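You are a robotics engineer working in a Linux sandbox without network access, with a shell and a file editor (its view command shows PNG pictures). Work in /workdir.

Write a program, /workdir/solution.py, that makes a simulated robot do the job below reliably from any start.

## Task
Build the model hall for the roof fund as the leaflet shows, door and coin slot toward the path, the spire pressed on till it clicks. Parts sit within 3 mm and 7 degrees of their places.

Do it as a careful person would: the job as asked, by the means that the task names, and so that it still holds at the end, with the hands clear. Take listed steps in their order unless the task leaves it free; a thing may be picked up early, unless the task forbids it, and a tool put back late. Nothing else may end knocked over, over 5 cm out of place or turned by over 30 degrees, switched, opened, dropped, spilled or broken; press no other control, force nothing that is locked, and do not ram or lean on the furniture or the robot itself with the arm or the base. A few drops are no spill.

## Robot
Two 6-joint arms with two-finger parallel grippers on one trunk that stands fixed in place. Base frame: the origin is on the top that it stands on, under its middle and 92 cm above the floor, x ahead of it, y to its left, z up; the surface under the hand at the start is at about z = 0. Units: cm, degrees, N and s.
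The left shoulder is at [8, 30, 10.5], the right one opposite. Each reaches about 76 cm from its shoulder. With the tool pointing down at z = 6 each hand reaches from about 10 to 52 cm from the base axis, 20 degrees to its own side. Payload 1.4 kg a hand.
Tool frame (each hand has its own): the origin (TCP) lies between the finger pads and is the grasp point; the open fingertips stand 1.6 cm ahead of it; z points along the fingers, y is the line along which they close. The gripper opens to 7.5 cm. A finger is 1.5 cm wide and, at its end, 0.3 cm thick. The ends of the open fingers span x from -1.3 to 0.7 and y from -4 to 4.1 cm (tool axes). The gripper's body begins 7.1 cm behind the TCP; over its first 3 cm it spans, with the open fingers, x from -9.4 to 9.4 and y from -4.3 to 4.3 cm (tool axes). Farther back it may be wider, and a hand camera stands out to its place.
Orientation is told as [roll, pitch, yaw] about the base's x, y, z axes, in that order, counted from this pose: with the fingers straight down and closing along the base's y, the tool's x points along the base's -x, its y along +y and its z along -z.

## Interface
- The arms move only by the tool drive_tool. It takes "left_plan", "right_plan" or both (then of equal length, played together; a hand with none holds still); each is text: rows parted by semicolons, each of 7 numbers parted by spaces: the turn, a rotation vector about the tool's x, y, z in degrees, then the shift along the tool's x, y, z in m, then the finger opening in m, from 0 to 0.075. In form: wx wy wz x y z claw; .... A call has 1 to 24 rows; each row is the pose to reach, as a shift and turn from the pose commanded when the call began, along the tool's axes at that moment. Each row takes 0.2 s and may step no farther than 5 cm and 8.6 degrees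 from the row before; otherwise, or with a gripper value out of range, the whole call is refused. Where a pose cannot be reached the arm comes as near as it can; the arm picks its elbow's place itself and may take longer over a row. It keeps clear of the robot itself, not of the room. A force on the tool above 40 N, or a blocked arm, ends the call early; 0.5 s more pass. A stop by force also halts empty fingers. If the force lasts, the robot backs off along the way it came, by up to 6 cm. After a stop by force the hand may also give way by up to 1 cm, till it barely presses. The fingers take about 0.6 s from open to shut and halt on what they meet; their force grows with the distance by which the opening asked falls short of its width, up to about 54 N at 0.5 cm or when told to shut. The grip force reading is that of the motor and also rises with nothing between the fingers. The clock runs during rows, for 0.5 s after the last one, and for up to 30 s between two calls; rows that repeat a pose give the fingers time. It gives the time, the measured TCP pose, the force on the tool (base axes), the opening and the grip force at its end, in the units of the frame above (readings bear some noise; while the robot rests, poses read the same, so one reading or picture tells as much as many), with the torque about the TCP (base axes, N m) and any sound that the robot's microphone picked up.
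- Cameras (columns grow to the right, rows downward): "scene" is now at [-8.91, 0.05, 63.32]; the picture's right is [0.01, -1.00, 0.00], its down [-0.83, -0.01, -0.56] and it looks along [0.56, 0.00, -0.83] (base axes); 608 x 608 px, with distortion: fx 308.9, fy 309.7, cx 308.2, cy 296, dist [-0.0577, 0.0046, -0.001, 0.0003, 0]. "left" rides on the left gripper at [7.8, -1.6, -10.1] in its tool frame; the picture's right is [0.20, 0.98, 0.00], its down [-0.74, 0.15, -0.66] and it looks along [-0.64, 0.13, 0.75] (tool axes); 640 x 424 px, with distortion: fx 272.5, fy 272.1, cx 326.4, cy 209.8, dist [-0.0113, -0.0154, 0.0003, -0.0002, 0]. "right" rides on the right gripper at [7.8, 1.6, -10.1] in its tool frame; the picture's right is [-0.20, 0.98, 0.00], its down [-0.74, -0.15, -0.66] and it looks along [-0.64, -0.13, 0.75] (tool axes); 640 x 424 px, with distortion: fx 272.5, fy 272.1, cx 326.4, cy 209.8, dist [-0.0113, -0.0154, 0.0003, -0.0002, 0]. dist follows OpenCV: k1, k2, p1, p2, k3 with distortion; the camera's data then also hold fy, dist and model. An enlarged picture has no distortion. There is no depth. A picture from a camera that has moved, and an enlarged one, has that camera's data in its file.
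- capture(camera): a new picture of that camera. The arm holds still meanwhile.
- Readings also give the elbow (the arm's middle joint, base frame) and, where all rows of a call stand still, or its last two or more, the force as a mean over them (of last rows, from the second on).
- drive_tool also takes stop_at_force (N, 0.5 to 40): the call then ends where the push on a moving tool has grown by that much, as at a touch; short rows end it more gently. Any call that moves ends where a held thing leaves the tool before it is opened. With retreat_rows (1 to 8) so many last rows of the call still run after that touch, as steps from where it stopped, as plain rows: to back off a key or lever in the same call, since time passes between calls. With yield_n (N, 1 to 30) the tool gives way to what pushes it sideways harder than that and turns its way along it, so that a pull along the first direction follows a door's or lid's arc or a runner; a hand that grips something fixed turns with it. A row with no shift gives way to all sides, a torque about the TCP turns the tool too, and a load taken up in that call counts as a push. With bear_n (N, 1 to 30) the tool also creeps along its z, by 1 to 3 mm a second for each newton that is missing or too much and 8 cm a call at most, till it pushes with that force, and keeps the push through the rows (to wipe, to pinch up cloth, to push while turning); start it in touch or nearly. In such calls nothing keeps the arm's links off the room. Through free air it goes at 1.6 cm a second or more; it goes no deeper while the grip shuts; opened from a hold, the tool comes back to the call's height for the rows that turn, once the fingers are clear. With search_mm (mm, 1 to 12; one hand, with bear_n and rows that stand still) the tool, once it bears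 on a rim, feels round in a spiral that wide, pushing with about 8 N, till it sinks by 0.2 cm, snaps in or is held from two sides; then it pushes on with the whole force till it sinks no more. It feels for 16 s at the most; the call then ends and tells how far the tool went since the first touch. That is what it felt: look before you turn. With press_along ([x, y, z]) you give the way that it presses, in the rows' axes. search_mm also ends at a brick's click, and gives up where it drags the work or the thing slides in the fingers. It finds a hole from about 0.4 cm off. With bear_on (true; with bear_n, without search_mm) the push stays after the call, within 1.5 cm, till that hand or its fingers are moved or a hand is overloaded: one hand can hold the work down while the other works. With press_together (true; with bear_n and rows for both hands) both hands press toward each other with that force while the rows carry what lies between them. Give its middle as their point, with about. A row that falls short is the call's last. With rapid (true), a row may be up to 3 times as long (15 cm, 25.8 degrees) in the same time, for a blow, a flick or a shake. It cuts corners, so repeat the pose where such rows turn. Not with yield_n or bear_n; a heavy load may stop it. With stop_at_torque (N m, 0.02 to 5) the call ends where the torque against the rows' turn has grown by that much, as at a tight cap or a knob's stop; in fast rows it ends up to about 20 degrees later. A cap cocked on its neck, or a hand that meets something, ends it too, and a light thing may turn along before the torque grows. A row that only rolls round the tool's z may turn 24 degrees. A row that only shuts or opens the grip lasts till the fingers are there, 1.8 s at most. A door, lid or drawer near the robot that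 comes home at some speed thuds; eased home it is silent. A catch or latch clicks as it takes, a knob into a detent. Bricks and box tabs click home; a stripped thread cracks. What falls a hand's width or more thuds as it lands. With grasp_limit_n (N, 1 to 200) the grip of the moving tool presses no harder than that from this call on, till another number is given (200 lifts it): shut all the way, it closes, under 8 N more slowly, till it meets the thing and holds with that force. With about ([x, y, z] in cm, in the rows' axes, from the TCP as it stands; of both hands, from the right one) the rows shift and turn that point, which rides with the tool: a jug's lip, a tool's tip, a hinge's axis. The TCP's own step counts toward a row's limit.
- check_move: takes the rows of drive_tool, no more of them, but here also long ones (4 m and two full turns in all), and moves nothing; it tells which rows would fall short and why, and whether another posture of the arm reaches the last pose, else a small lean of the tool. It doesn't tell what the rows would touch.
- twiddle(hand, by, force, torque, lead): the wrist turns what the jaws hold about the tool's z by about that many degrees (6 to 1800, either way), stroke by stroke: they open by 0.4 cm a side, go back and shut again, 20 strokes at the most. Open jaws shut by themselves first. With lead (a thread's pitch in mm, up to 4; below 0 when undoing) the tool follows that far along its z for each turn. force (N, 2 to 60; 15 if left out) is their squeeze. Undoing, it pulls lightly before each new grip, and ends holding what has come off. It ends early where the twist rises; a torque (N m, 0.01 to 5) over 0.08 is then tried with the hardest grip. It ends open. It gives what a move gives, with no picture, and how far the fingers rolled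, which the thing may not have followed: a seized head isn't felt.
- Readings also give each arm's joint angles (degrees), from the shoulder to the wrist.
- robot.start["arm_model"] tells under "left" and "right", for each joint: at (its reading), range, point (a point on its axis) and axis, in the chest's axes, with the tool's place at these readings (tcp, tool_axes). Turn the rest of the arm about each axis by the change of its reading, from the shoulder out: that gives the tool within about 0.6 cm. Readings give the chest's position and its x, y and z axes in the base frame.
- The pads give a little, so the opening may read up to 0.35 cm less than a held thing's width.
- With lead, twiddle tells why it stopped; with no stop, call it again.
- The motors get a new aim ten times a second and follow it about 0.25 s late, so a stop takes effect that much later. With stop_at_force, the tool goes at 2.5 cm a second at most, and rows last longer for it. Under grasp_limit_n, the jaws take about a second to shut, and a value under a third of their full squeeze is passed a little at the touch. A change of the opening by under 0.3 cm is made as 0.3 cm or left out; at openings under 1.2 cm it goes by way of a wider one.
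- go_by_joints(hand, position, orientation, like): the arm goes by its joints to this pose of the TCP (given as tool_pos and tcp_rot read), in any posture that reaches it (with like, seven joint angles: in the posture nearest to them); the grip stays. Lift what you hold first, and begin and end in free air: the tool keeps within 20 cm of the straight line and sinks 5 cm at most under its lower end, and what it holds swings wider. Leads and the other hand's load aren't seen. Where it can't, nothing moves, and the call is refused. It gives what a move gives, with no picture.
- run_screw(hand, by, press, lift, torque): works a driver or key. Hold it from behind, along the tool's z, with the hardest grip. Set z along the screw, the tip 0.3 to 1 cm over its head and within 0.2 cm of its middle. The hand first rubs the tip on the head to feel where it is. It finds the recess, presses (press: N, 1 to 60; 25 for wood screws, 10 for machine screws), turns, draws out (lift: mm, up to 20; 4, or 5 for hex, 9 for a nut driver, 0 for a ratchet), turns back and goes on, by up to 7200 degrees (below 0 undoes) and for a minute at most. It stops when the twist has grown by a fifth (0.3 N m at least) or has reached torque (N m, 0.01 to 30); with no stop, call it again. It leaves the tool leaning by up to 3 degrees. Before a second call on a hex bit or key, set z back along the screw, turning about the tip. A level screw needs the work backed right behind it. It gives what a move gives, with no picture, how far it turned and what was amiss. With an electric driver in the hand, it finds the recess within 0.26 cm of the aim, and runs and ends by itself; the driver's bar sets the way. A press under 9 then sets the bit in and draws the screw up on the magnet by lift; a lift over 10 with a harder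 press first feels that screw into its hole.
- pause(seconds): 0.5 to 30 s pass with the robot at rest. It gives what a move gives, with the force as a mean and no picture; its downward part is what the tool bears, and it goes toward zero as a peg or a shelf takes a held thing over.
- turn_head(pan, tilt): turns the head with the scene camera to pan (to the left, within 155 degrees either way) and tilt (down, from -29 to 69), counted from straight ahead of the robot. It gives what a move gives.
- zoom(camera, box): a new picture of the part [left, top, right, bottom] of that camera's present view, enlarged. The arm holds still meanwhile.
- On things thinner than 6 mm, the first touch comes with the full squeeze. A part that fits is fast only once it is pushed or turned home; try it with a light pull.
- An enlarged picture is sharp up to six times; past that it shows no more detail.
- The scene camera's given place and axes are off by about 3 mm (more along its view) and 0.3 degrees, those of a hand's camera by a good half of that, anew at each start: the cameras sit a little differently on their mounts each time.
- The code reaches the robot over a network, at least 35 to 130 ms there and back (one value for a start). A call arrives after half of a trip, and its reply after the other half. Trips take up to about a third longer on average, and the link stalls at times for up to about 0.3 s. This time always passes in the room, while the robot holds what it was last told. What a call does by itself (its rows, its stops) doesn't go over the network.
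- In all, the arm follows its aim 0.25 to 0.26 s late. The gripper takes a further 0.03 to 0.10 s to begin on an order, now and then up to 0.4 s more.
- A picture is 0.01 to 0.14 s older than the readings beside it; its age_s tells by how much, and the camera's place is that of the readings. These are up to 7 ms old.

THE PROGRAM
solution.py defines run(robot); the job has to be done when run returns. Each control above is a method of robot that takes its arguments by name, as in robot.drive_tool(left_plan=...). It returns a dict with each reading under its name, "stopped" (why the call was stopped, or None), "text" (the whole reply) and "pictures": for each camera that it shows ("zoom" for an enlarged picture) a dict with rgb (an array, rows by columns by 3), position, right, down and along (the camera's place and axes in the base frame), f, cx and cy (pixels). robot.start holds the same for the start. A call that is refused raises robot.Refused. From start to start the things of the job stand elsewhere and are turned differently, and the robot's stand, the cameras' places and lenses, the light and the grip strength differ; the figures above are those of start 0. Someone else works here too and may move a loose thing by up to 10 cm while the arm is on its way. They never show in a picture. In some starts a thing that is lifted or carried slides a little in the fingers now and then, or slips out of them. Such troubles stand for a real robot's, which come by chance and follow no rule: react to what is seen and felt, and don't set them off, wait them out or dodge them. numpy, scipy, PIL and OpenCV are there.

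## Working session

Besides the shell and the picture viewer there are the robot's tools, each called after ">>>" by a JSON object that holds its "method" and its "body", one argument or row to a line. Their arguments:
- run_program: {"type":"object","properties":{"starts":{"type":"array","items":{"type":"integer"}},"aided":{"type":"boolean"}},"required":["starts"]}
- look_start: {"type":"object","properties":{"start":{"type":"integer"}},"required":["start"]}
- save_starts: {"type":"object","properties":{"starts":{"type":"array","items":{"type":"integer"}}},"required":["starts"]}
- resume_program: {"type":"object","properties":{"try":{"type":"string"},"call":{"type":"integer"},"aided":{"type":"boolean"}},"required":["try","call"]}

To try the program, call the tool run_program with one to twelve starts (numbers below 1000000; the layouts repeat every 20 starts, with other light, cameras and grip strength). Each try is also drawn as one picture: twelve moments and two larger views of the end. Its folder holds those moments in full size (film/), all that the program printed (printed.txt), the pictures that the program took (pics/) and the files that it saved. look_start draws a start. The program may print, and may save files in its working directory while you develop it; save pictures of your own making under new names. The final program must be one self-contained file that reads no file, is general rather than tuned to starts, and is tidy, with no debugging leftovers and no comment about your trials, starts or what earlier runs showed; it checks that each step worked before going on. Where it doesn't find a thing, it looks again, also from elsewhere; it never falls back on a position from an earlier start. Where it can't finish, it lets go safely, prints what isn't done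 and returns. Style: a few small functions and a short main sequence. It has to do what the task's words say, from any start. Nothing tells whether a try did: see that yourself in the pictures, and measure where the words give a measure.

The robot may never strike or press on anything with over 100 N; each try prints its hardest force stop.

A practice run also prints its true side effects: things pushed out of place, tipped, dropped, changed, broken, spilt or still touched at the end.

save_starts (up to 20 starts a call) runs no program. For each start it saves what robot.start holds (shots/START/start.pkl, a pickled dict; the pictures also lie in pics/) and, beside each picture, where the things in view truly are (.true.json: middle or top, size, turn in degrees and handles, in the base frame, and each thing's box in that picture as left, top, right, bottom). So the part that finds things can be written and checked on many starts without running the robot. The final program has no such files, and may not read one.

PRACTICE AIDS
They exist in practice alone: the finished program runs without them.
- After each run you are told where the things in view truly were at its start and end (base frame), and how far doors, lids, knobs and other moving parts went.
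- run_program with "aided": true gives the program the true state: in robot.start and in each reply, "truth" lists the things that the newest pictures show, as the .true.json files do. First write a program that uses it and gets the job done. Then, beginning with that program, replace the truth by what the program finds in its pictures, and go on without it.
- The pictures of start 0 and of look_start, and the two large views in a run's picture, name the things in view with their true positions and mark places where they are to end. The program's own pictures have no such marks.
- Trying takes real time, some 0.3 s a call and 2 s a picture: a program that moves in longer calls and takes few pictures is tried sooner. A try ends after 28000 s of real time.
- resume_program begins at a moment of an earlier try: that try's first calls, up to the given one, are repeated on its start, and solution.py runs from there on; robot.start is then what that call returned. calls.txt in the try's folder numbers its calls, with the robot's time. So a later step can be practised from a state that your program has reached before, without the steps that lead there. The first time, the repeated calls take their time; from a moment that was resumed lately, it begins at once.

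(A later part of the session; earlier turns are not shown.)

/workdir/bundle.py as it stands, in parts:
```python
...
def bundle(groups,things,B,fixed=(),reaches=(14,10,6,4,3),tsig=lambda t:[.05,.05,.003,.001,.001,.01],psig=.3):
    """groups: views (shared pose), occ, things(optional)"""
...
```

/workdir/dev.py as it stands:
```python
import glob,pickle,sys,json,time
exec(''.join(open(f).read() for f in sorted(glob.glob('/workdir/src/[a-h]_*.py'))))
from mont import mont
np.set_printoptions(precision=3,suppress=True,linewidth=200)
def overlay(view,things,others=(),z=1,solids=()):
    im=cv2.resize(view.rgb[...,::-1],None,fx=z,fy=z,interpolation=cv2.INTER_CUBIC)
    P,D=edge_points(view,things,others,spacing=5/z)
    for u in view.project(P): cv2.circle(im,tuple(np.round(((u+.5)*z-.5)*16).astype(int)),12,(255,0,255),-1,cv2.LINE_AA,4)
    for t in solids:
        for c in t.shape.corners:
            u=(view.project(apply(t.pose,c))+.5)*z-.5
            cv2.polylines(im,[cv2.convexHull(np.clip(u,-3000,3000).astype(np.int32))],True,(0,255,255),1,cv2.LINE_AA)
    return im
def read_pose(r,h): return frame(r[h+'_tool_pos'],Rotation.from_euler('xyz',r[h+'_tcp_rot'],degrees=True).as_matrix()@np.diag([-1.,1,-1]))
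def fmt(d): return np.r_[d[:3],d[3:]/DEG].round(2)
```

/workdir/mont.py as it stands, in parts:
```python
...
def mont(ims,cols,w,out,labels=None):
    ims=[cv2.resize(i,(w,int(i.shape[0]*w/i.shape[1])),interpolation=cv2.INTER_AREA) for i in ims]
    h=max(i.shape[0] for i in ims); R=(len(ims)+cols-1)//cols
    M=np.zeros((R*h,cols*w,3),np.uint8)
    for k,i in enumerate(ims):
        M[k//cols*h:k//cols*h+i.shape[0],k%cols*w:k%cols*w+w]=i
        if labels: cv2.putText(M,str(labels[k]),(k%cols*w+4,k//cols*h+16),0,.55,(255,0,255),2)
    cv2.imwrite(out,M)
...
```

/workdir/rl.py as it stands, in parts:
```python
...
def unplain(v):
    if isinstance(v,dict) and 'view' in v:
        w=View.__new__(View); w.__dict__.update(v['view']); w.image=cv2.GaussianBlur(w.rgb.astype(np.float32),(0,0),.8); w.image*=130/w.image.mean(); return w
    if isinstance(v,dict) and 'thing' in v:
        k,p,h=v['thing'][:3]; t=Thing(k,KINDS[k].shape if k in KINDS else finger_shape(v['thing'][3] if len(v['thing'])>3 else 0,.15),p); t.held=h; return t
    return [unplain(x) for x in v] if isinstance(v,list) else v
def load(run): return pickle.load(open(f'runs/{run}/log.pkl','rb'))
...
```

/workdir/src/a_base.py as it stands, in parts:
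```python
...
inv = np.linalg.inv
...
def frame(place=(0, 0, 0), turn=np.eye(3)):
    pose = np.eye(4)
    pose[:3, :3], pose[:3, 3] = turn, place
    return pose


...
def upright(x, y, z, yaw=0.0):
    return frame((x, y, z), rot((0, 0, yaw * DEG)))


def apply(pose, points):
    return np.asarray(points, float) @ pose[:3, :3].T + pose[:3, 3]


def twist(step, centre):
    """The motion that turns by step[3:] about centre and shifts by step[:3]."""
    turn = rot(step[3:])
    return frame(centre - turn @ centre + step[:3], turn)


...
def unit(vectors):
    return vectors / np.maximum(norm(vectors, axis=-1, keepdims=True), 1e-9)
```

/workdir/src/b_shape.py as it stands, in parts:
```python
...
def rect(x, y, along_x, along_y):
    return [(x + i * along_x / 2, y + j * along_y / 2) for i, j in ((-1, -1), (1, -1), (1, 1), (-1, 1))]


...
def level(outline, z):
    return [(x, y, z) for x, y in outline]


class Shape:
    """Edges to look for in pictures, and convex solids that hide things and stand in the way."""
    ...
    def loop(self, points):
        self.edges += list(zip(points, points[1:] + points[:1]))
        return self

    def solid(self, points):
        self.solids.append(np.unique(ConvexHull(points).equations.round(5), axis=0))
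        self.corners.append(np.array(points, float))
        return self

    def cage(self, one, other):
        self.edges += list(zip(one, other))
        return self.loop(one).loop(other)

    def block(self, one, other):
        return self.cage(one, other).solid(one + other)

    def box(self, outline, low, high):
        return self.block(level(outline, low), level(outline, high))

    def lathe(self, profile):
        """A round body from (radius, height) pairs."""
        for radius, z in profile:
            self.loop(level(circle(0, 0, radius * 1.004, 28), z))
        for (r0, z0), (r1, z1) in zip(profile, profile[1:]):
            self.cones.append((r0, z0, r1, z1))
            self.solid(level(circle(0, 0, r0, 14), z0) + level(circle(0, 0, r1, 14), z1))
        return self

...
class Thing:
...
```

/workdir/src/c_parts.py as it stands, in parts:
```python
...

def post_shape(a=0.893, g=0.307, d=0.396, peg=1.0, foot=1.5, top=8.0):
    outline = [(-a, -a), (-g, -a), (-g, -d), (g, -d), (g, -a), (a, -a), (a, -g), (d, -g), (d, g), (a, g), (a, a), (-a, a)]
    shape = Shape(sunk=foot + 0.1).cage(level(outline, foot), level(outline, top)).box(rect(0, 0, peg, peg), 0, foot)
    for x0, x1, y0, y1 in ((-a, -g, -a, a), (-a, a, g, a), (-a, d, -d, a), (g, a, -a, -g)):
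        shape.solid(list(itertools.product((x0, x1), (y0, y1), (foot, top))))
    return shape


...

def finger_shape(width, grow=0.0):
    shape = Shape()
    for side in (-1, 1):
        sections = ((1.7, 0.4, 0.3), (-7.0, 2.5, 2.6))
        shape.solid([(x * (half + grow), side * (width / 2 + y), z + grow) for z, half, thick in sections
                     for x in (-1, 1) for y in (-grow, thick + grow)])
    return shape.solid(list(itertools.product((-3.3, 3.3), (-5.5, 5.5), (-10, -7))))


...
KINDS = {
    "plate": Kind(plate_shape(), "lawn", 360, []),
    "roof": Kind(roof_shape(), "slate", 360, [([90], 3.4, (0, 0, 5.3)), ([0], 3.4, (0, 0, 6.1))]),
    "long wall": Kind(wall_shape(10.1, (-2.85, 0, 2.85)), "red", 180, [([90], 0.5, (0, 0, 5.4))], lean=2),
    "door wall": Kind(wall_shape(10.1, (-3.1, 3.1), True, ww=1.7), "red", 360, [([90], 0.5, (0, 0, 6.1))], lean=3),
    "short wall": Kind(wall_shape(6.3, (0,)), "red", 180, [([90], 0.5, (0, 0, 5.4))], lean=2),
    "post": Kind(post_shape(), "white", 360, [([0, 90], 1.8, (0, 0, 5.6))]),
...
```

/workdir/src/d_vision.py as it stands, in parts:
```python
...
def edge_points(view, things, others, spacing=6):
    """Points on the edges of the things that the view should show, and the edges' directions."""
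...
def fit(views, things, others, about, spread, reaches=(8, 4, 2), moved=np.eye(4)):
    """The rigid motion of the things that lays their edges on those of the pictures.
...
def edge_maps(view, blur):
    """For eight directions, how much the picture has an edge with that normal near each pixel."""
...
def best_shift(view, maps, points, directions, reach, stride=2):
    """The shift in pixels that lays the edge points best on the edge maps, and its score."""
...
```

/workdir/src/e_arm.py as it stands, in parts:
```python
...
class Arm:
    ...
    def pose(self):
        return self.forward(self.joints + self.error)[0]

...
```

>>> {"method": "run_program", "body": {
  "starts": [0,2,6,7,8]
}}

```text
start 0: the program ran to its end; ended at 116 s after 65 calls; force stops 0; side effects: none; picture: runs/010_start0/film.png
truly, at the start (base frame, cm): corner post middle [23.8, -9.8, 6.0], turned -90.0 degrees; corner post middle [23.8, -15.3, 6.0], turned -90.0 degrees; corner post middle [29.3, -9.8, 6.0], turned -90.0 degrees; corner post middle [29.3, -15.3, 6.0], turned -90.0 degrees; door wall middle [23.8, 25.2, 5.3], turned -90.0 degrees; long window wall middle [29.8, 25.2, 5.3], turned -90.0 degrees; short window wall middle [35.8, 21.2, 5.3], turned -90.0 degrees; short window wall middle [35.8, 30.7, 5.3], turned -90.0 degrees; model roof middle [44.3, -15.3, 5.2], turned -90.0 degrees; bell tower middle [45.8, 31.2, 4.4], turned -90.0 degrees; chimney middle [45.8, 19.2, 3.8], turned -90.0 degrees; door step middle [45.8, 11.2, 2.8], turned -90.0 degrees; lawn sign middle [23.8, -21.8, 4.7], turned -90.0 degrees; model tree middle [30.3, -21.8, 5.6], turned -90.0 degrees; spire middle [45.8, 25.2, 4.0], turned -90.0 degrees; dinner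 bun middle [49.0, -34.5, 2.2]
truly, at the end (base frame, cm): corner post middle [23.8, -9.8, 6.0], turned -88.0 degrees; corner post middle [23.8, -15.3, 6.0], turned -90.0 degrees; corner post middle [29.3, -9.8, 6.0], turned -90.0 degrees; corner post middle [29.3, -15.3, 6.0], turned -90.0 degrees; door wall middle [23.8, 25.2, 5.3], turned -90.0 degrees; long window wall middle [29.8, 25.2, 5.3], turned -90.0 degrees; short window wall middle [35.8, 21.2, 5.3], turned -90.0 degrees; short window wall middle [35.8, 30.7, 5.3], turned -90.0 degrees; model roof middle [43.5, -15.5, 5.2], turned -90.0 degrees; bell tower middle [45.8, 31.2, 4.4], turned -90.0 degrees; chimney middle [45.8, 19.2, 3.8], turned -90.0 degrees; door step middle [45.8, 11.2, 2.8], turned -90.0 degrees; lawn sign middle [23.8, -21.8, 4.7], turned -90.0 degrees; model tree middle [30.3, -21.8, 5.6], turned -90.0 degrees; spire middle [45.8, 25.2, 4.0], turned -90.0 degrees; lawn base middle [29.3, 5.2, 3.0], turned -90.0 degrees

start 2: the program ran to its end; ended at 78 s after 42 calls; force stops 0; side effects: none; picture: runs/010_start2/film.png
truly, at the start (base frame, cm): corner post middle [23.8, -9.8, 6.0], turned -90.0 degrees; corner post middle [23.8, -15.3, 6.0], turned -90.0 degrees; corner post middle [29.3, -9.8, 6.0], turned -90.0 degrees; corner post middle [29.3, -15.3, 6.0], turned -90.0 degrees; door wall middle [23.8, 25.2, 5.3], turned -90.0 degrees; long window wall middle [29.8, 25.2, 5.3], turned -90.0 degrees; short window wall middle [35.8, 21.2, 5.3], turned -90.0 degrees; short window wall middle [35.8, 30.7, 5.3], turned -90.0 degrees; model roof middle [44.3, -15.3, 5.2], turned -90.0 degrees; bell tower middle [45.8, 31.2, 4.4], turned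 -90.0 degrees; chimney middle [45.8, 19.2, 3.8], turned -90.0 degrees; door step middle [45.8, 11.2, 2.8], turned -90.0 degrees; lawn sign middle [23.8, -21.8, 4.7], turned -90.0 degrees; model tree middle [30.3, -21.8, 5.6], turned -90.0 degrees; spire middle [45.8, 25.2, 4.0], turned -90.0 degrees; dinner bun middle [49.0, -34.5, 2.2]
truly, at the end (base frame, cm): corner post middle [23.8, -9.8, 6.0], turned -90.0 degrees; corner post middle [23.8, -15.3, 6.0], turned -90.0 degrees; corner post middle [29.3, -9.8, 6.0], turned -90.0 degrees; corner post middle [29.3, -15.3, 6.0], turned -90.0 degrees; door wall middle [23.8, 25.2, 5.3], turned -90.0 degrees; long window wall middle [29.8, 25.2, 5.3], turned -90.0 degrees; short window wall middle [35.8, 21.2, 5.3], turned -90.0 degrees; short window wall middle [35.8, 30.7, 5.3], turned -90.0 degrees; model roof middle [44.3, -15.3, 5.2], turned -90.0 degrees; bell tower middle [45.8, 31.2, 4.4], turned -90.0 degrees; chimney middle [45.8, 19.2, 3.8], turned -90.0 degrees; door step middle [48.1, 5.9, 2.8], turned -90.0 degrees; lawn sign middle [23.8, -21.8, 4.7], turned -90.0 degrees; model tree middle [30.3, -21.8, 5.6], turned -90.0 degrees; spire middle [45.5, 24.6, 4.0], turned -91.0 degrees; hall model board middle [36.8, 5.2, 1.7], turned -90.0 degrees
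h)
    ~~~~^^^^^^^^^^^^^^^^^^^^^^^^^^^^^^^
  File "solution.py", line 913, in pick
    spot(site, arm, part, doubt=7)
    ~~~~^^^^^^^^^^^^^^^^^^^^^^^^^^
  File "solution.py", line 905, in spot
    raise Trouble(f"the {part.kind} is not where it was")
<run_path>.Trouble: the step is not where it was

start 6: the program ran to its end; ended at 122 s after 67 calls; force stops 0; side effects: none; picture: runs/010_start6/film.png
truly, at the start (base frame, cm): corner post middle [23.8, -9.8, 6.0], turned -90.0 degrees; corner post middle [23.8, -15.3, 6.0], turned -90.0 degrees; corner post middle [29.3, -9.8, 6.0], turned -90.0 degrees; corner post middle [29.3, -15.3, 6.0], turned -90.0 degrees; door wall middle [23.8, 25.2, 5.3], turned -90.0 degrees; long window wall middle [29.8, 25.2, 5.3], turned -90.0 degrees; short window wall middle [35.8, 21.2, 5.3], turned -90.0 degrees; short window wall middle [35.8, 30.7, 5.3], turned -90.0 degrees; model roof middle [44.3, -15.3, 5.2], turned -90.0 degrees; bell tower middle [45.8, 31.2, 4.4], turned -90.0 degrees; chimney middle [45.8, 19.2, 3.8], turned -90.0 degrees; door step middle [45.8, 11.2, 2.8], turned -90.0 degrees; lawn sign middle [23.8, -21.8, 4.7], turned -90.0 degrees; model tree middle [30.3, -21.8, 5.6], turned -90.0 degrees; spire middle [45.8, 25.2, 4.0], turned -90.0 degrees; dinner bun middle [49.0, -34.5, 2.2]
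truly, at the end (base frame, cm): corner post middle [23.8, -9.8, 6.0], turned -90.0 degrees; corner post middle [23.8, -15.3, 6.0], turned -90.0 degrees; corner post middle [29.3, -9.8, 6.0], turned -90.0 degrees; corner post middle [29.3, -15.3, 6.0], turned -90.0 degrees; door wall middle [18.7, 25.3, 1.8], turned -88.0 degrees; long window wall middle [29.8, 25.2, 5.3], turned -90.0 degrees; short window wall middle [35.8, 21.2, 5.3], turned -90.0 degrees; short window wall middle [39.3, 30.3, 2.8], turned -87.0 degrees; model roof middle [44.3, -15.3, 5.2], turned -90.0 degrees; bell tower middle [45.8, 31.2, 4.4], turned -90.0 degrees; chimney middle [45.8, 19.2, 3.8], turned -90.0 degrees; door step middle [45.8, 11.2, 2.8], turned -90.0 degrees; lawn sign middle [23.8, -21.8, 4.7], turned -90.0 degrees; model tree middle [30.3, -21.8, 5.6], turned -90.0 degrees; spire middle [45.8, 25.2, 4.0], turned -90.0 degrees; measuring cup middle [33.9, 48.0, 3.0], turned 110.0 degrees

start 7: the program ran to its end; ended at 123 s after 68 calls; force stops 0; side effects: none; picture: runs/010_start7/film.png
truly, at the start (base frame, cm): corner post middle [23.8, -9.8, 6.0], turned -90.0 degrees; corner post middle [23.8, -15.3, 6.0], turned -90.0 degrees; corner post middle [29.3, -9.8, 6.0], turned -90.0 degrees; corner post middle [29.3, -15.3, 6.0], turned -90.0 degrees; door wall middle [23.8, 25.2, 5.3], turned -90.0 degrees; long window wall middle [29.8, 25.2, 5.3], turned -90.0 degrees; short window wall middle [35.8, 21.2, 5.3], turned -90.0 degrees; short window wall middle [35.8, 30.7, 5.3], turned -90.0 degrees; model roof middle [44.3, -15.3, 5.2], turned -90.0 degrees; bell tower middle [45.8, 31.2, 4.4], turned -90.0 degrees; chimney middle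 [45.8, 19.2, 3.8], turned -90.0 degrees; door step middle [45.8, 11.2, 2.8], turned -90.0 degrees; lawn sign middle [23.8, -21.8, 4.7], turned -90.0 degrees; model tree middle [30.3, -21.8, 5.6], turned -90.0 degrees; spire middle [45.8, 25.2, 4.0], turned -90.0 degrees; dinner bun middle [49.0, -34.5, 2.2]
truly, at the end (base frame, cm): corner post middle [23.8, -9.8, 6.0], turned -90.0 degrees; corner post middle [23.8, -15.3, 6.0], turned -90.0 degrees; corner post middle [29.3, -9.8, 6.0], turned -90.0 degrees; corner post middle [29.3, -15.3, 6.0], turned -90.0 degrees; door wall middle [23.8, 25.2, 5.3], turned -90.0 degrees; long window wall middle [29.8, 25.2, 5.3], turned -90.0 degrees; short window wall middle [35.8, 21.2, 5.3], turned -90.0 degrees; short window wall middle [35.8, 30.7, 5.3], turned -90.0 degrees; model roof middle [44.3, -15.3, 5.2], turned -90.0 degrees; bell tower middle [45.4, 30.8, 5.4], turned -90.0 degrees; chimney middle [45.2, 18.7, 4.8], turned -91.0 degrees; door step middle [45.8, 11.2, 2.8], turned -90.0 degrees; lawn sign middle [23.8, -21.8, 4.7], turned -90.0 degrees; model tree middle [30.3, -21.8, 5.6], turned -90.0 degrees; spire middle [45.8, 25.2, 4.0], turned -90.0 degrees; hall model board middle [36.8, 5.2, 1.7], turned -90.0 degrees

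start 8: the program ran to its end; ended at 114 s after 65 calls; force stops 0; side effects: none; picture: runs/010_start8/film.png
truly, at the start (base frame, cm): corner post middle [23.8, -9.8, 6.0], turned -90.0 degrees; corner post middle [23.8, -15.3, 6.0], turned -90.0 degrees; corner post middle [29.3, -9.8, 6.0], turned -90.0 degrees; corner post middle [29.3, -15.3, 6.0], turned -90.0 degrees; door wall middle [23.8, 25.2, 5.3], turned -90.0 degrees; long window wall middle [29.8, 25.2, 5.3], turned -90.0 degrees; short window wall middle [35.8, 21.2, 5.3], turned -90.0 degrees; short window wall middle [35.8, 30.7, 5.3], turned -90.0 degrees; model roof middle [44.3, -15.3, 5.2], turned -90.0 degrees; bell tower middle [45.8, 31.2, 4.4], turned -90.0 degrees; chimney middle [45.8, 19.2, 3.8], turned -90.0 degrees; door step middle [45.8, 11.2, 2.8], turned -90.0 degrees; lawn sign middle [23.8, -21.8, 4.7], turned -90.0 degrees; model tree middle [30.3, -21.8, 5.6], turned -90.0 degrees; spire middle [45.8, 25.2, 4.0], turned -90.0 degrees; dinner bun middle [49.0, -34.5, 2.2]
truly, at the end (base frame, cm): corner post middle [23.8, -9.8, 6.0], turned -90.0 degrees; corner post middle [23.8, -15.3, 6.0], turned -90.0 degrees; corner post middle [29.3, -9.8, 6.0], turned -90.0 degrees; corner post middle [29.3, -15.3, 6.0], turned -90.0 degrees; door wall middle [23.8, 25.2, 5.3], turned -90.0 degrees; long window wall middle [29.8, 25.2, 5.3], turned -90.0 degrees; short window wall middle [35.8, 21.2, 5.3], turned -90.0 degrees; short window wall middle [35.8, 30.7, 5.3], turned -90.0 degrees; model roof middle [44.3, -15.3, 5.2], turned -90.0 degrees; bell tower middle [45.8, 31.2, 4.4], turned -90.0 degrees; chimney middle [45.8, 19.2, 3.8],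 turned -90.0 degrees; door step middle [45.8, 11.2, 2.8], turned -90.0 degrees; lawn sign middle [23.6, -22.4, 6.1], turned -90.0 degrees; model tree middle [35.6, -23.1, 3.5], turned -151.0 degrees; spire middle [45.8, 25.2, 4.0], turned -90.0 degrees; dinner bun middle [49.0, -34.5, 2.2]
```

```bash
cd /workdir; cat > v.py <<'E'
from rl import *
ims=[];lab=[]
for st in (0,2,6,7,8):
    L=load(f'010_start{st}')
    for i,e in enumerate(L):
        if e[0]=='show': ims.append(e[2]['view']['rgb'][...,::-1].copy()); lab.append(f'{st}:{i}')
mont(ims,6,320,'pics/m.png',lab)
E
python3 v.py
```

```text
(no output)
```

View /workdir/pics/m.png

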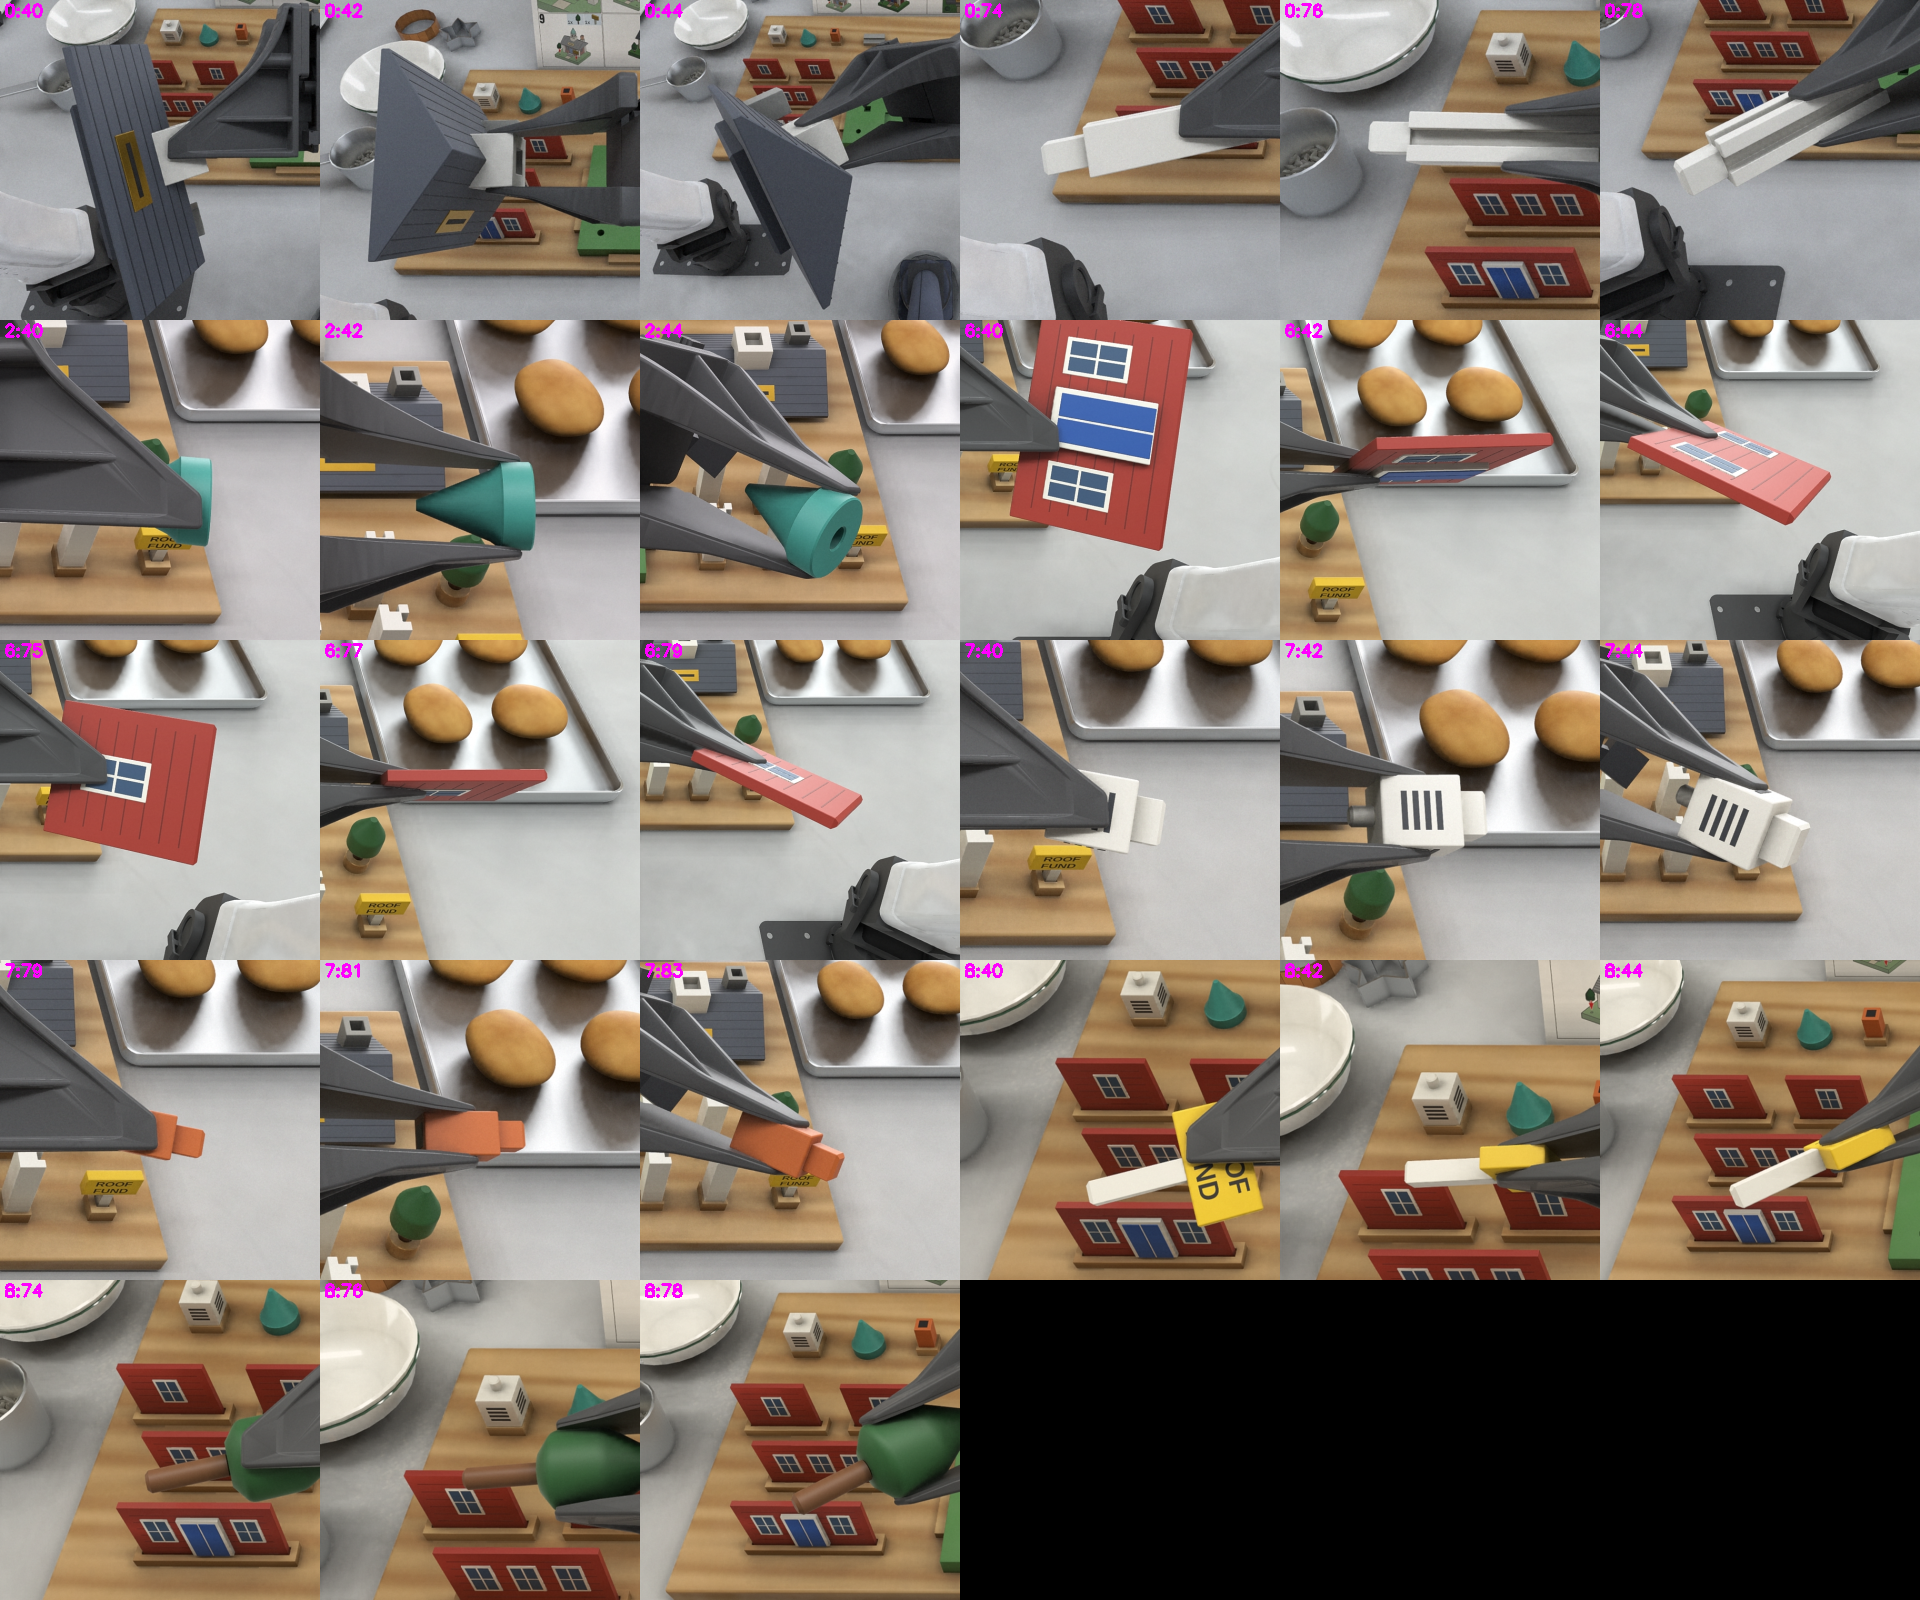

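```bash
cd /workdir
cat > v.py <<'E'
from rl import *
ims=[];lab=[]
for st,i in ((0,40),(0,44),(0,76),(6,40),(6,77),(7,42)):
    e=load(f'010_start{st}')[i]; ims.append(e[2]['view']['rgb'][...,::-1].copy()); lab.append(f'{st}:{i}')
mont(ims,3,608,'pics/m.png',lab)
E
python3 v.py; cat bundle.py
```

```text
from dev import *
import inspect,functools
from scipy.optimize import least_squares
def samples(view,thing,others):
    eye=view.pose[:3,3]; lines=thing.shape.lines(apply(inv(thing.pose),eye))
    ends=view.project(apply(thing.pose,lines)); n=np.floor(np.minimum(norm(ends[:,1]-ends[:,0],axis=1),900)/7+.5).astype(int)
    li=np.repeat(np.arange(len(lines)),n); fr=np.concatenate([(np.arange(k)+.5)/k for k in n if k] or [np.zeros(0)])
    loc=lines[li,0]+(lines[li,1]-lines[li,0])*fr[:,None]; P=apply(thing.pose,loc); D=unit(lines[li,1]-lines[li,0])@thing.pose[:3,:3].T
    k=view.shows(view.project(P))&(thing.held|(loc[:,2]>=thing.shape.sunk))
    k[k]=~hidden(P[k],eye,others)
    return li[k],fr[k],P[k],D[k]
def measure(view,P,D,reach):
    global edge_points
    import dev
    old=dev.edge_points; dev.edge_points=lambda *a:(P,D)
    e=Edges(view,[],[],reach); dev.edge_points=old
    g,w=e.errors(np.eye(4),reach/2)
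    return e.pixels+g[:,None]*e.normals,e.normals,np.sqrt(np.minimum(w*2,1))
def bundle(groups,things,B,fixed=(),reaches=(14,10,6,4,3),tsig=lambda t:[.05,.05,.003,.001,.001,.01],psig=.3):
    """groups: views (shared pose), occ, things(optional)"""
    kinds=sorted({t.kind for t in things})
    names=[(k,n,p.default) for k in kinds for n,p in inspect.signature(B[k]).parameters.items() if isinstance(p.default,float) and (k,n) not in fixed]
    x=np.r_[[d for _,_,d in names],np.zeros(6*len(groups)+6*len(things)+2)]; x0=x.copy(); n0=len(names); n1=n0+6*len(groups)
    sig=np.r_[[psig]*n0,np.tile([1,1,1,.1,.1,.1],len(groups)),np.concatenate([tsig(t) for t in things]),1,1]
    G0=[g['views'][0].pose.copy() for g in groups]; T0=[t.pose.copy() for t in things]
    solid=Shape.solid; cache={}
    def setx(x,full):
        Shape.solid=solid if full else (lambda s,p:s)
        S={}
        for k in kinds:
            a={n:v for (kk,n,_),v in zip(names,x) if kk==k}; key=(k,full,tuple(a.values()))
            if key not in cache: cache[key]=B[k](**a)
            S[k]=cache[key]
        Shape.solid=solid
        for i,t in enumerate(things): t.shape=S[t.kind]; t.pose=twist(x[n1+6*i:n1+6*i+6],T0[i][:3,3])@T0[i]
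        for i,g in enumerate(groups):
            M=twist(x[n0+6*i:n0+6*i+6],G0[i][:3,3])@G0[i]
            for v in g['views']: v.pose=M
    for reach in reaches:
        setx(x,True); obs=[]
        for gi,g in enumerate(groups):
            ts=g.get('things',things)
            for v in g['views']:
                for t in ts:
                    li,fr,P,D=samples(v,t,ts+g['occ'])
                    if len(li)>3: obs.append((v,t,li,fr,gi)+measure(v,P,D,reach if v.f>400 else max(2,reach//3)))
        def one(o):
            v,t,li,fr,gi,uv,nn,w=o
            l=t.shape.lines(apply(inv(t.pose),v.pose[:3,3])); P=apply(t.pose,l[li,0]+(l[li,1]-l[li,0])*fr[:,None])
            return ((v.project(P)+xx[-2:]-uv)*nn).sum(1)*w
        for it in range(2):
            xx=x; setx(x,False); R=[one(o) for o in obs]; st=np.cumsum([0]+[len(r) for r in R]); J=np.zeros((st[-1],len(x)),'f4')
            for j in range(len(x)):
                xx=x.copy(); xx[j]+=1e-3; setx(xx,False)
                for k,o in enumerate(obs):
                    if (j<n0 and o[1].kind==names[j][0]) or (n0<=j<n1 and o[4]==(j-n0)//6) or (n1<=j<len(x)-2 and o[1] is things[(j-n1)//6]) or j>=len(x)-2:
                        J[st[k]:st[k+1],j]=(one(o)-R[k])/1e-3
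            r=np.concatenate(R); d=np.zeros(len(x)); J=J.astype('f8')
            for _ in range(6):
                w=1/(1+((r+J@d)/(reach/5))**2); H=(J.T*w)@J+np.diag(sig**-2.)
                d=-np.linalg.solve(H,(J.T*w)@r+(x-x0)/sig**2)
            x=x+d
        print(reach,len(r),np.median(np.abs(r)))
    setx(x,True); sd=np.sqrt(np.diag(inv(H)))
    for k in kinds: print(k,' '.join(f'{n}={v:.3f}'+('?' if s>.03 else '') for (kk,n,_),v,s in zip(names,x,sd) if kk==k))
    print('pix',x[-2:])
if __name__=='__main__':
    from meas import groups,things,B
    for g,p in zip(groups,pickle.load(open('poses.pkl','rb'))):
        for o in g['occ']: o.pose=p@inv(g['given'])@o.pose
        for v in g['views']: v.pose=p
    bundle(groups,things,B,fixed=[('plate',k) for k in('px','py','hx')],tsig=lambda t:[.05,.05,.003,.001,.001,.01] if t.kind not in('door','long','short') else [.05,.05,.02,.001,.03,.01])
    for t in things[:0]: print(t.kind,t.pose[:3,3],Rotation.from_matrix(t.pose[:3,:3]).as_rotvec(degrees=True).round(1))
    V=[(v,g) for g in groups for v in g['views'][1:]]
    mont([overlay(V[i][0],things,things+V[i][1]['occ']) for i in (9,10,1)],3,600,'pics/m.png')
```

View /workdir/pics/m.png

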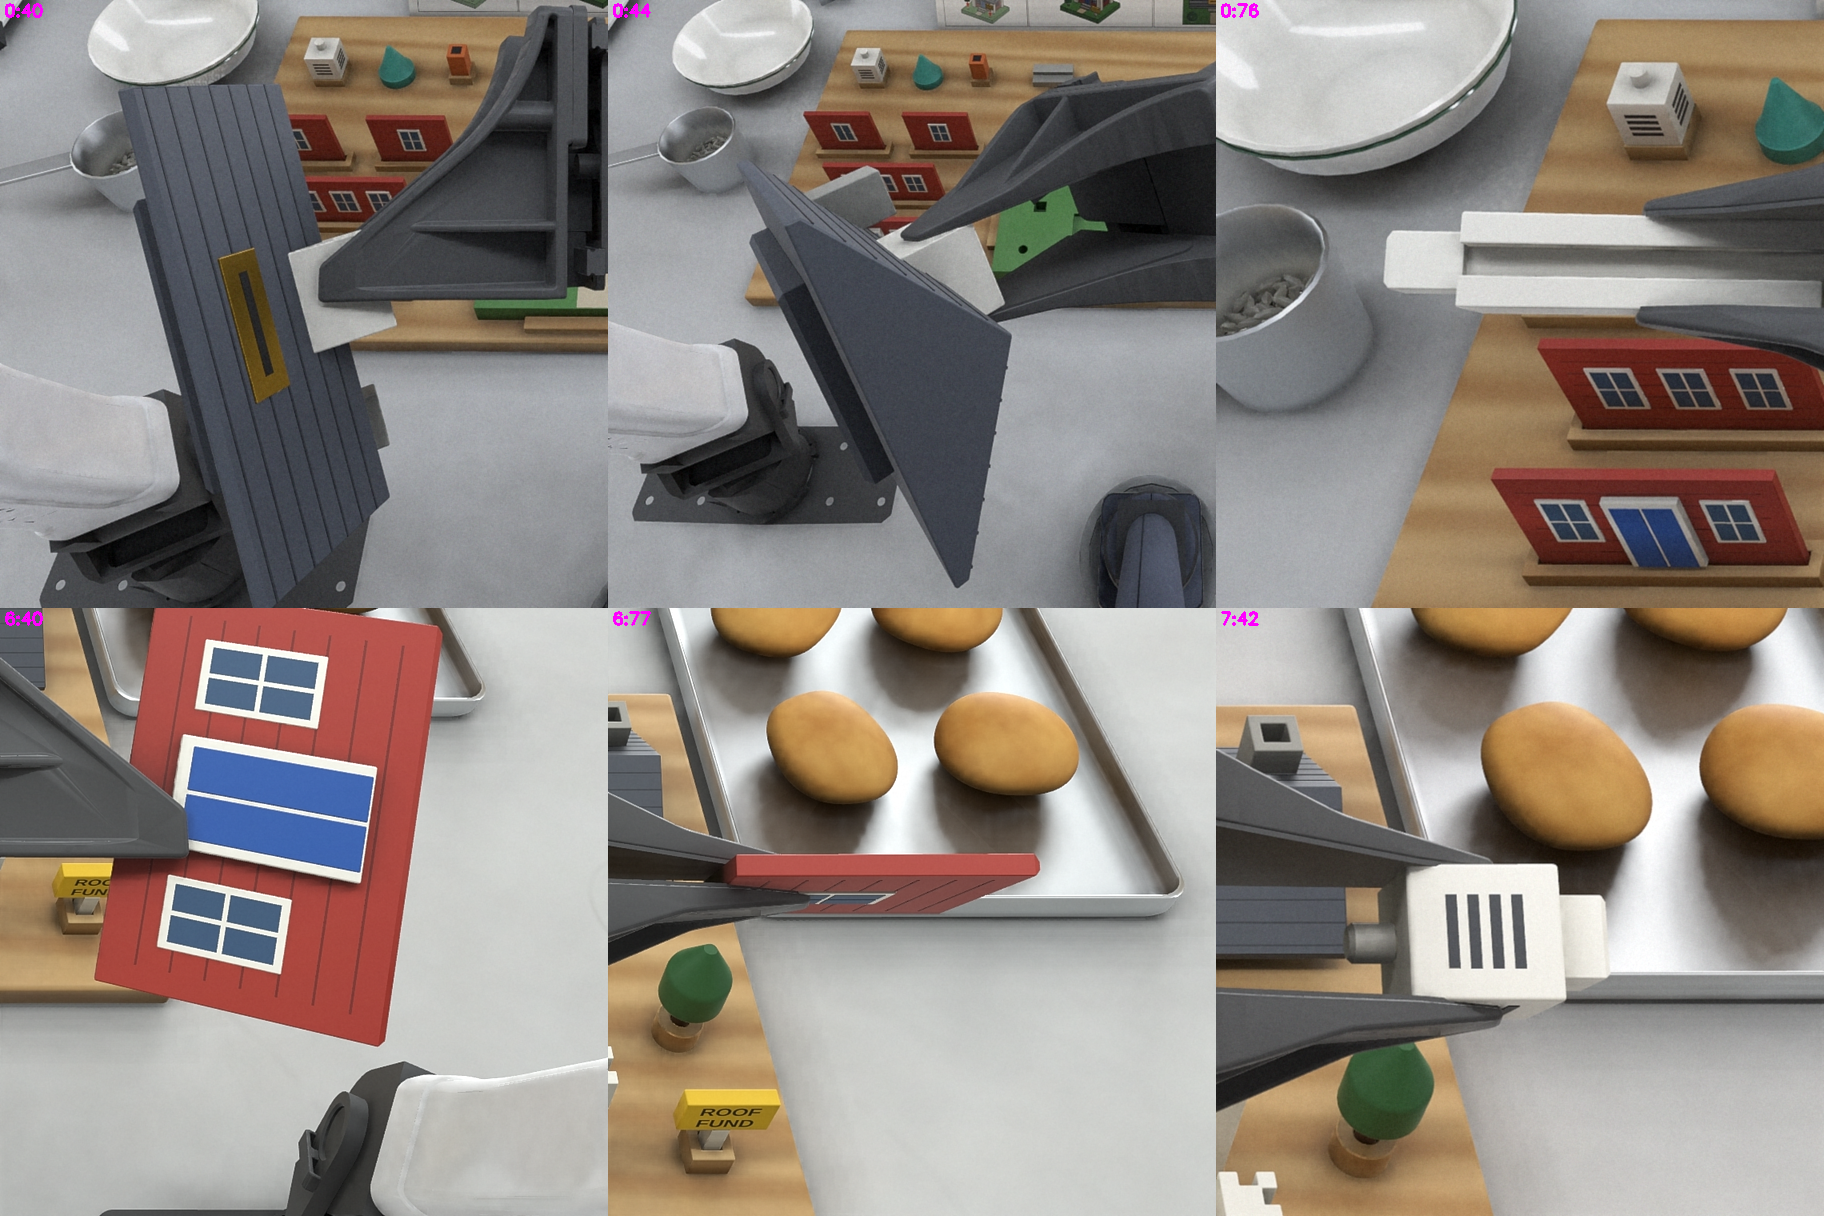

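```bash
cd /workdir; python3 - <<'E'
s=open('src/b_shape.py').read()
s=s.replace('''    def lathe(self''','''    def peg(self, along_x, along_y, height, chamfer=0.1):
        """A box on the foot, with its lower edges cut."""
        tip, full = level(rect(0, 0, along_x - 2 * chamfer, along_y - 2 * chamfer), 0), rect(0, 0, along_x, along_y)
        return self.loop(tip).cage(level(full, chamfer), level(full, height)).solid(tip + level(full, chamfer) + level(full, height))

    def lathe(self''')
open('src/b_shape.py','w').write(s)
s=open('src/c_parts.py').read()
i=s.index('def post_shape'); j=s.index('def finger_shape')
s=s[:i]+'''def post_shape(a=0.893, g=0.307, d=0.396, peg=1.1, foot=1.5, top=8.0, c=0.1):
    outline = [(-a, -a), (-g, -a), (-g, -d), (g, -d), (g, -a), (a, -a), (a, -g), (d, -g), (d, g), (a, g), (a, a), (-a, a)]
    shape = Shape(sunk=foot + 0.1).cage(level(outline, foot), level(outline, top)).peg(peg, peg, foot, c)
    for x0, x1, y0, y1 in ((-a, -g, -a, a), (-a, a, g, a), (-a, d, -d, a), (g, a, -a, -g)):
        shape.solid(list(itertools.product((x0, x1), (y0, y1), (foot, top))))
    return shape


def wall_shape(length, windows, door=False, t=0.49, h=6.49, w0=2.3, w1=5.25, ww=1.85, wx=0.28, dw=2.6, d0=0.85, dh=4.9, dx=0.55, c=0.1, wy=3.0, dl=0.0):
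    shape = Shape(sunk=1.0).peg(t, length + dl, h, c)
    for x, y in itertools.product((-wx, wx), windows):
        shape.loop([(x, u, v) for u, v in rect(y * wy, (w0 + w1) / 2, ww, w1 - w0)])
    if door:
        shape.box(rect(-(dx + t / 2) / 2, 0, dx - t / 2, dw), d0, dh)
    return shape


def roof_shape(hw=5.6, hl=7.49, e0=0.86, e1=1.22, ridge=4.83, s=3.387, sh=1.68, top=6.4, cx=2.6, cy=-5.2, c=1.98, ch=1.08, ct=5.22,
               y0=-3.04, y1=-4.37, yl=4.4, px=6.4, py=9.2, pc=0.2):
    gable = [(-hw, e0), (hw, e0), (hw, e1), (0, ridge), (-hw, e1)]
    on_slope = lambda outline: [(x, y, ridge - abs(x) * (ridge - e1) / hw + 0.02) for x, y in outline]
    shape = Shape(sunk=0.5).block(*([(x, y, z) for x, z in gable] for y in (-hl, hl))).peg(px, py, e0, pc)
    for x, y, outer, inner, z in ((0, 0, s, sh, top), (cx, cy, c, ch, ct)):
        foot = rect(x, y, outer, outer)
        shape.box(foot, 2, z).loop(level(rect(x, y, inner, inner), z))
        shape.loop(on_slope([foot[0], (x, foot[0][1]), foot[1], foot[2], (x, foot[2][1]), foot[3]]))
    return shape.loop(on_slope(rect((y0 + y1) / 2, 0, y0 - y1, yl)))


def tower_shape(a=2.585, foot=1.0, top=3.73, peg=1.6, pin=0.4, tip=4.7, c=0.1, lw=1.4, l0=1.75, lp=0.42, lh=0.2):
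    shape = Shape(sunk=foot + 0.1).peg(peg, peg, foot, c).box(rect(0, 0, a, a), foot, top)
    for yaw, k in itertools.product((0, 90, 180, 270), range(4)):
        shape.loop(apply(upright(0, 0, 0, yaw), [(a / 2 + 0.02, y, z) for y, z in rect(0, l0 + k * lp, lw, lh)]).tolist())
    return shape.lathe([(pin, top), (pin, tip - 0.12), (pin - 0.12, tip)])


def chimney_shape(a=1.587, foot=1.0, top=3.57, peg=1.0, flue=0.9, c=0.1):
    shape = Shape(sunk=foot + 0.1).peg(peg, peg, foot, c).box(rect(0, 0, a, a), foot, top)
    return shape.loop(level(rect(0, 0, flue, flue), top))


def step_shape(w=2.2, l=4.4, low=0.97, top=1.52, x=-0.09):
    side = [(-w / 2, 0), (w / 2, 0), (w / 2, top), (x, top), (x, low), (-w / 2, low)]
    shape = Shape().cage(*([(u, y, z) for u, z in side] for y in (-l / 2, l / 2)))
    for x0, z in ((-w / 2, low), (x, top)):
        shape.solid(list(itertools.product((x0, w / 2), (-l / 2, l / 2), (0, z))))
    return shape


def sign_shape(t=0.8, l=4.0, low=3.2, top=5.32, stem=0.8, c=0.1):
    return Shape(sunk=1.6).peg(stem, stem, low, c).box(rect(0, 0, t, l), low, top)


def tree_shape(stem=0.4, low=3.35, r0=1.5, r1=1.5, mid=5.12, r2=0.3, top=7.16):
    return Shape(sunk=1.6).lathe([(stem - 0.1, 0), (stem, 0.1), (stem, low)]).lathe([(r0, low), (r1, mid), (r2, top)])


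def spire_shape(r=1.6, low=1.0, r1=1.6, tip=0.13, top=4.0):
    return Shape().lathe([(r, 0), (r, low)]).lathe([(r1, low), (tip, top)])


'''+s[j:]
s=s.replace("wall_shape(10.1, (-2.85, 0, 2.85))","wall_shape(10.1, (-1, 0, 1), wy=2.85)").replace("wall_shape(10.1, (-3.1, 3.1), True, ww=1.7)","wall_shape(10.1, (-1, 1), True, wy=3.0)")
open('src/c_parts.py','w').write(s)
E
cat > b2.py <<'E'
from rl import *
from bundle import bundle
import functools
B={'post':post_shape,'roof':roof_shape,'tower':tower_shape,'chimney':chimney_shape,'step':step_shape,'sign':sign_shape,'tree':tree_shape,'spire':spire_shape,
 'door wall':functools.partial(wall_shape,10.1,(-1,1),True),'short wall':functools.partial(wall_shape,6.3,(0,))}
fix={'post':['top'],'roof':['hl','hw'],'tower':['a'],'chimney':['a'],'sign':['l'],'tree':['r0'],'spire':['r'],'door wall':['dl'],'short wall':['dl'],'step':['l']}
ims=[]
for st in (0,2,6,7,8):
    L=load(f'010_start{st}')
    S=[i for i,e in enumerate(L) if e[0]=='show']
    for k in range(0,len(S),3):
        kind=L[S[k]][1]
        if len(sys.argv)>1 and kind not in sys.argv[1:]: continue
        t=Thing(kind,B[kind](),np.eye(4)); t.held=True; groups=[]
        looks=[i for i in range(S[k]) if L[i][0]=='look'][-2:]
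        for i in looks:
            e=unplain(L[i]); p=[x for x in e[3] if x.held and x.kind==kind][0].pose; hand=e[3][-1]; v=e[2]; v.pose=inv(p)@v.pose
            hand.pose=inv(p)@hand.pose; hand.shape=finger_shape(KINDS[kind].grips[0][1] if kind!='sign' else .8,.1)
            v.pose=inv(fit([v],[t],[hand],t.pose,[.2]*3+[.03]*3)[0])@v.pose; groups.append(dict(views=[v],occ=[hand]))
        for i in S[k:k+3]:
            e=unplain(L[i]); v=e[2]; v.pose=inv(e[3])@v.pose; t.held=True
            P,D=edge_points(v,[t],[hand]); maps=edge_maps(v,2.); mid=P.mean(0); best=None
            for _ in range(1):
              for r in itertools.product((-3,0,3),repeat=3):
                for dz in (-1,0,1):
                    M=twist(np.r_[unit(mid-v.pose[:3,3])*dz,np.radians(r)],mid); sh,sc=best_shift(v,maps,apply(M,P),D@M[:3,:3].T,130,3)
                    if best is None or sc>best[0]: best=(sc,sh,M)
            sc,sh,M=best; z=apply(inv(v.pose),mid)[2]; M=frame(v.pose[:3,:2]@sh*z/v.f)@M; v.pose=inv(M)@v.pose
            mv,f=fit([v],[t],[hand],frame(mid),[1]*3+[.05]*3,(12,8,4,2)); v.pose=inv(mv)@v.pose; print(kind,i,round(f,2),end='; ')
            groups.append(dict(views=[v],occ=[hand]))
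        bundle(groups,[t],B,fixed=[(kind,n) for n in fix[kind]],reaches=(14,8,5,3),tsig=lambda t:[1e-4]*6,psig=.4)
        ims+=[overlay(g['views'][0],[t],g['occ'],1,g['occ']) for g in groups[1:]]
mont(ims,4,480,'pics/m.png')
E
python3 b2.py roof post "door wall" "short wall" | grep -v '^[0-9]'
```

```text
roof 40 0.8; roof 42 0.89; roof 44 0.88; 14 2028 0.3321472321553725
roof e0=0.806 e1=1.199 ridge=4.785 s=3.399 sh=1.647 top=6.382 cx=2.622 cy=-5.196 c=1.985 ch=1.066 ct=5.196 y0=-3.019 y1=-4.415 yl=4.438 px=6.524 py=8.974? pc=0.200
pix [0.776 0.382]
post 74 0.57; post 76 0.71; post 78 0.82; 14 1249 0.4639373880290022
post a=0.878 g=0.306 d=0.305 peg=1.063 foot=1.402 c=0.119
pix [0.048 0.088]
door wall 40 0.56; door wall 42 0.77; door wall 44 0.85; 14 1484 0.7384286417840635
door wall t=0.466 h=6.468 w0=2.359 w1=5.163 ww=1.804 wx=0.284 dw=2.296 d0=0.820 dh=4.929 dx=0.590 c=0.000 wy=3.002
pix [ 0.051 -0.27 ]
short wall 75 0.76; short wall 77 0.85; short wall 79 0.79; 14 912 0.2631640129678984
short wall t=0.485 h=6.488 w0=2.379 w1=5.158? ww=1.809 wx=0.278 dw=2.600? d0=0.850? dh=4.900? dx=0.550? c=-0.002 wy=3.000?
pix [0.017 0.19 ]
```

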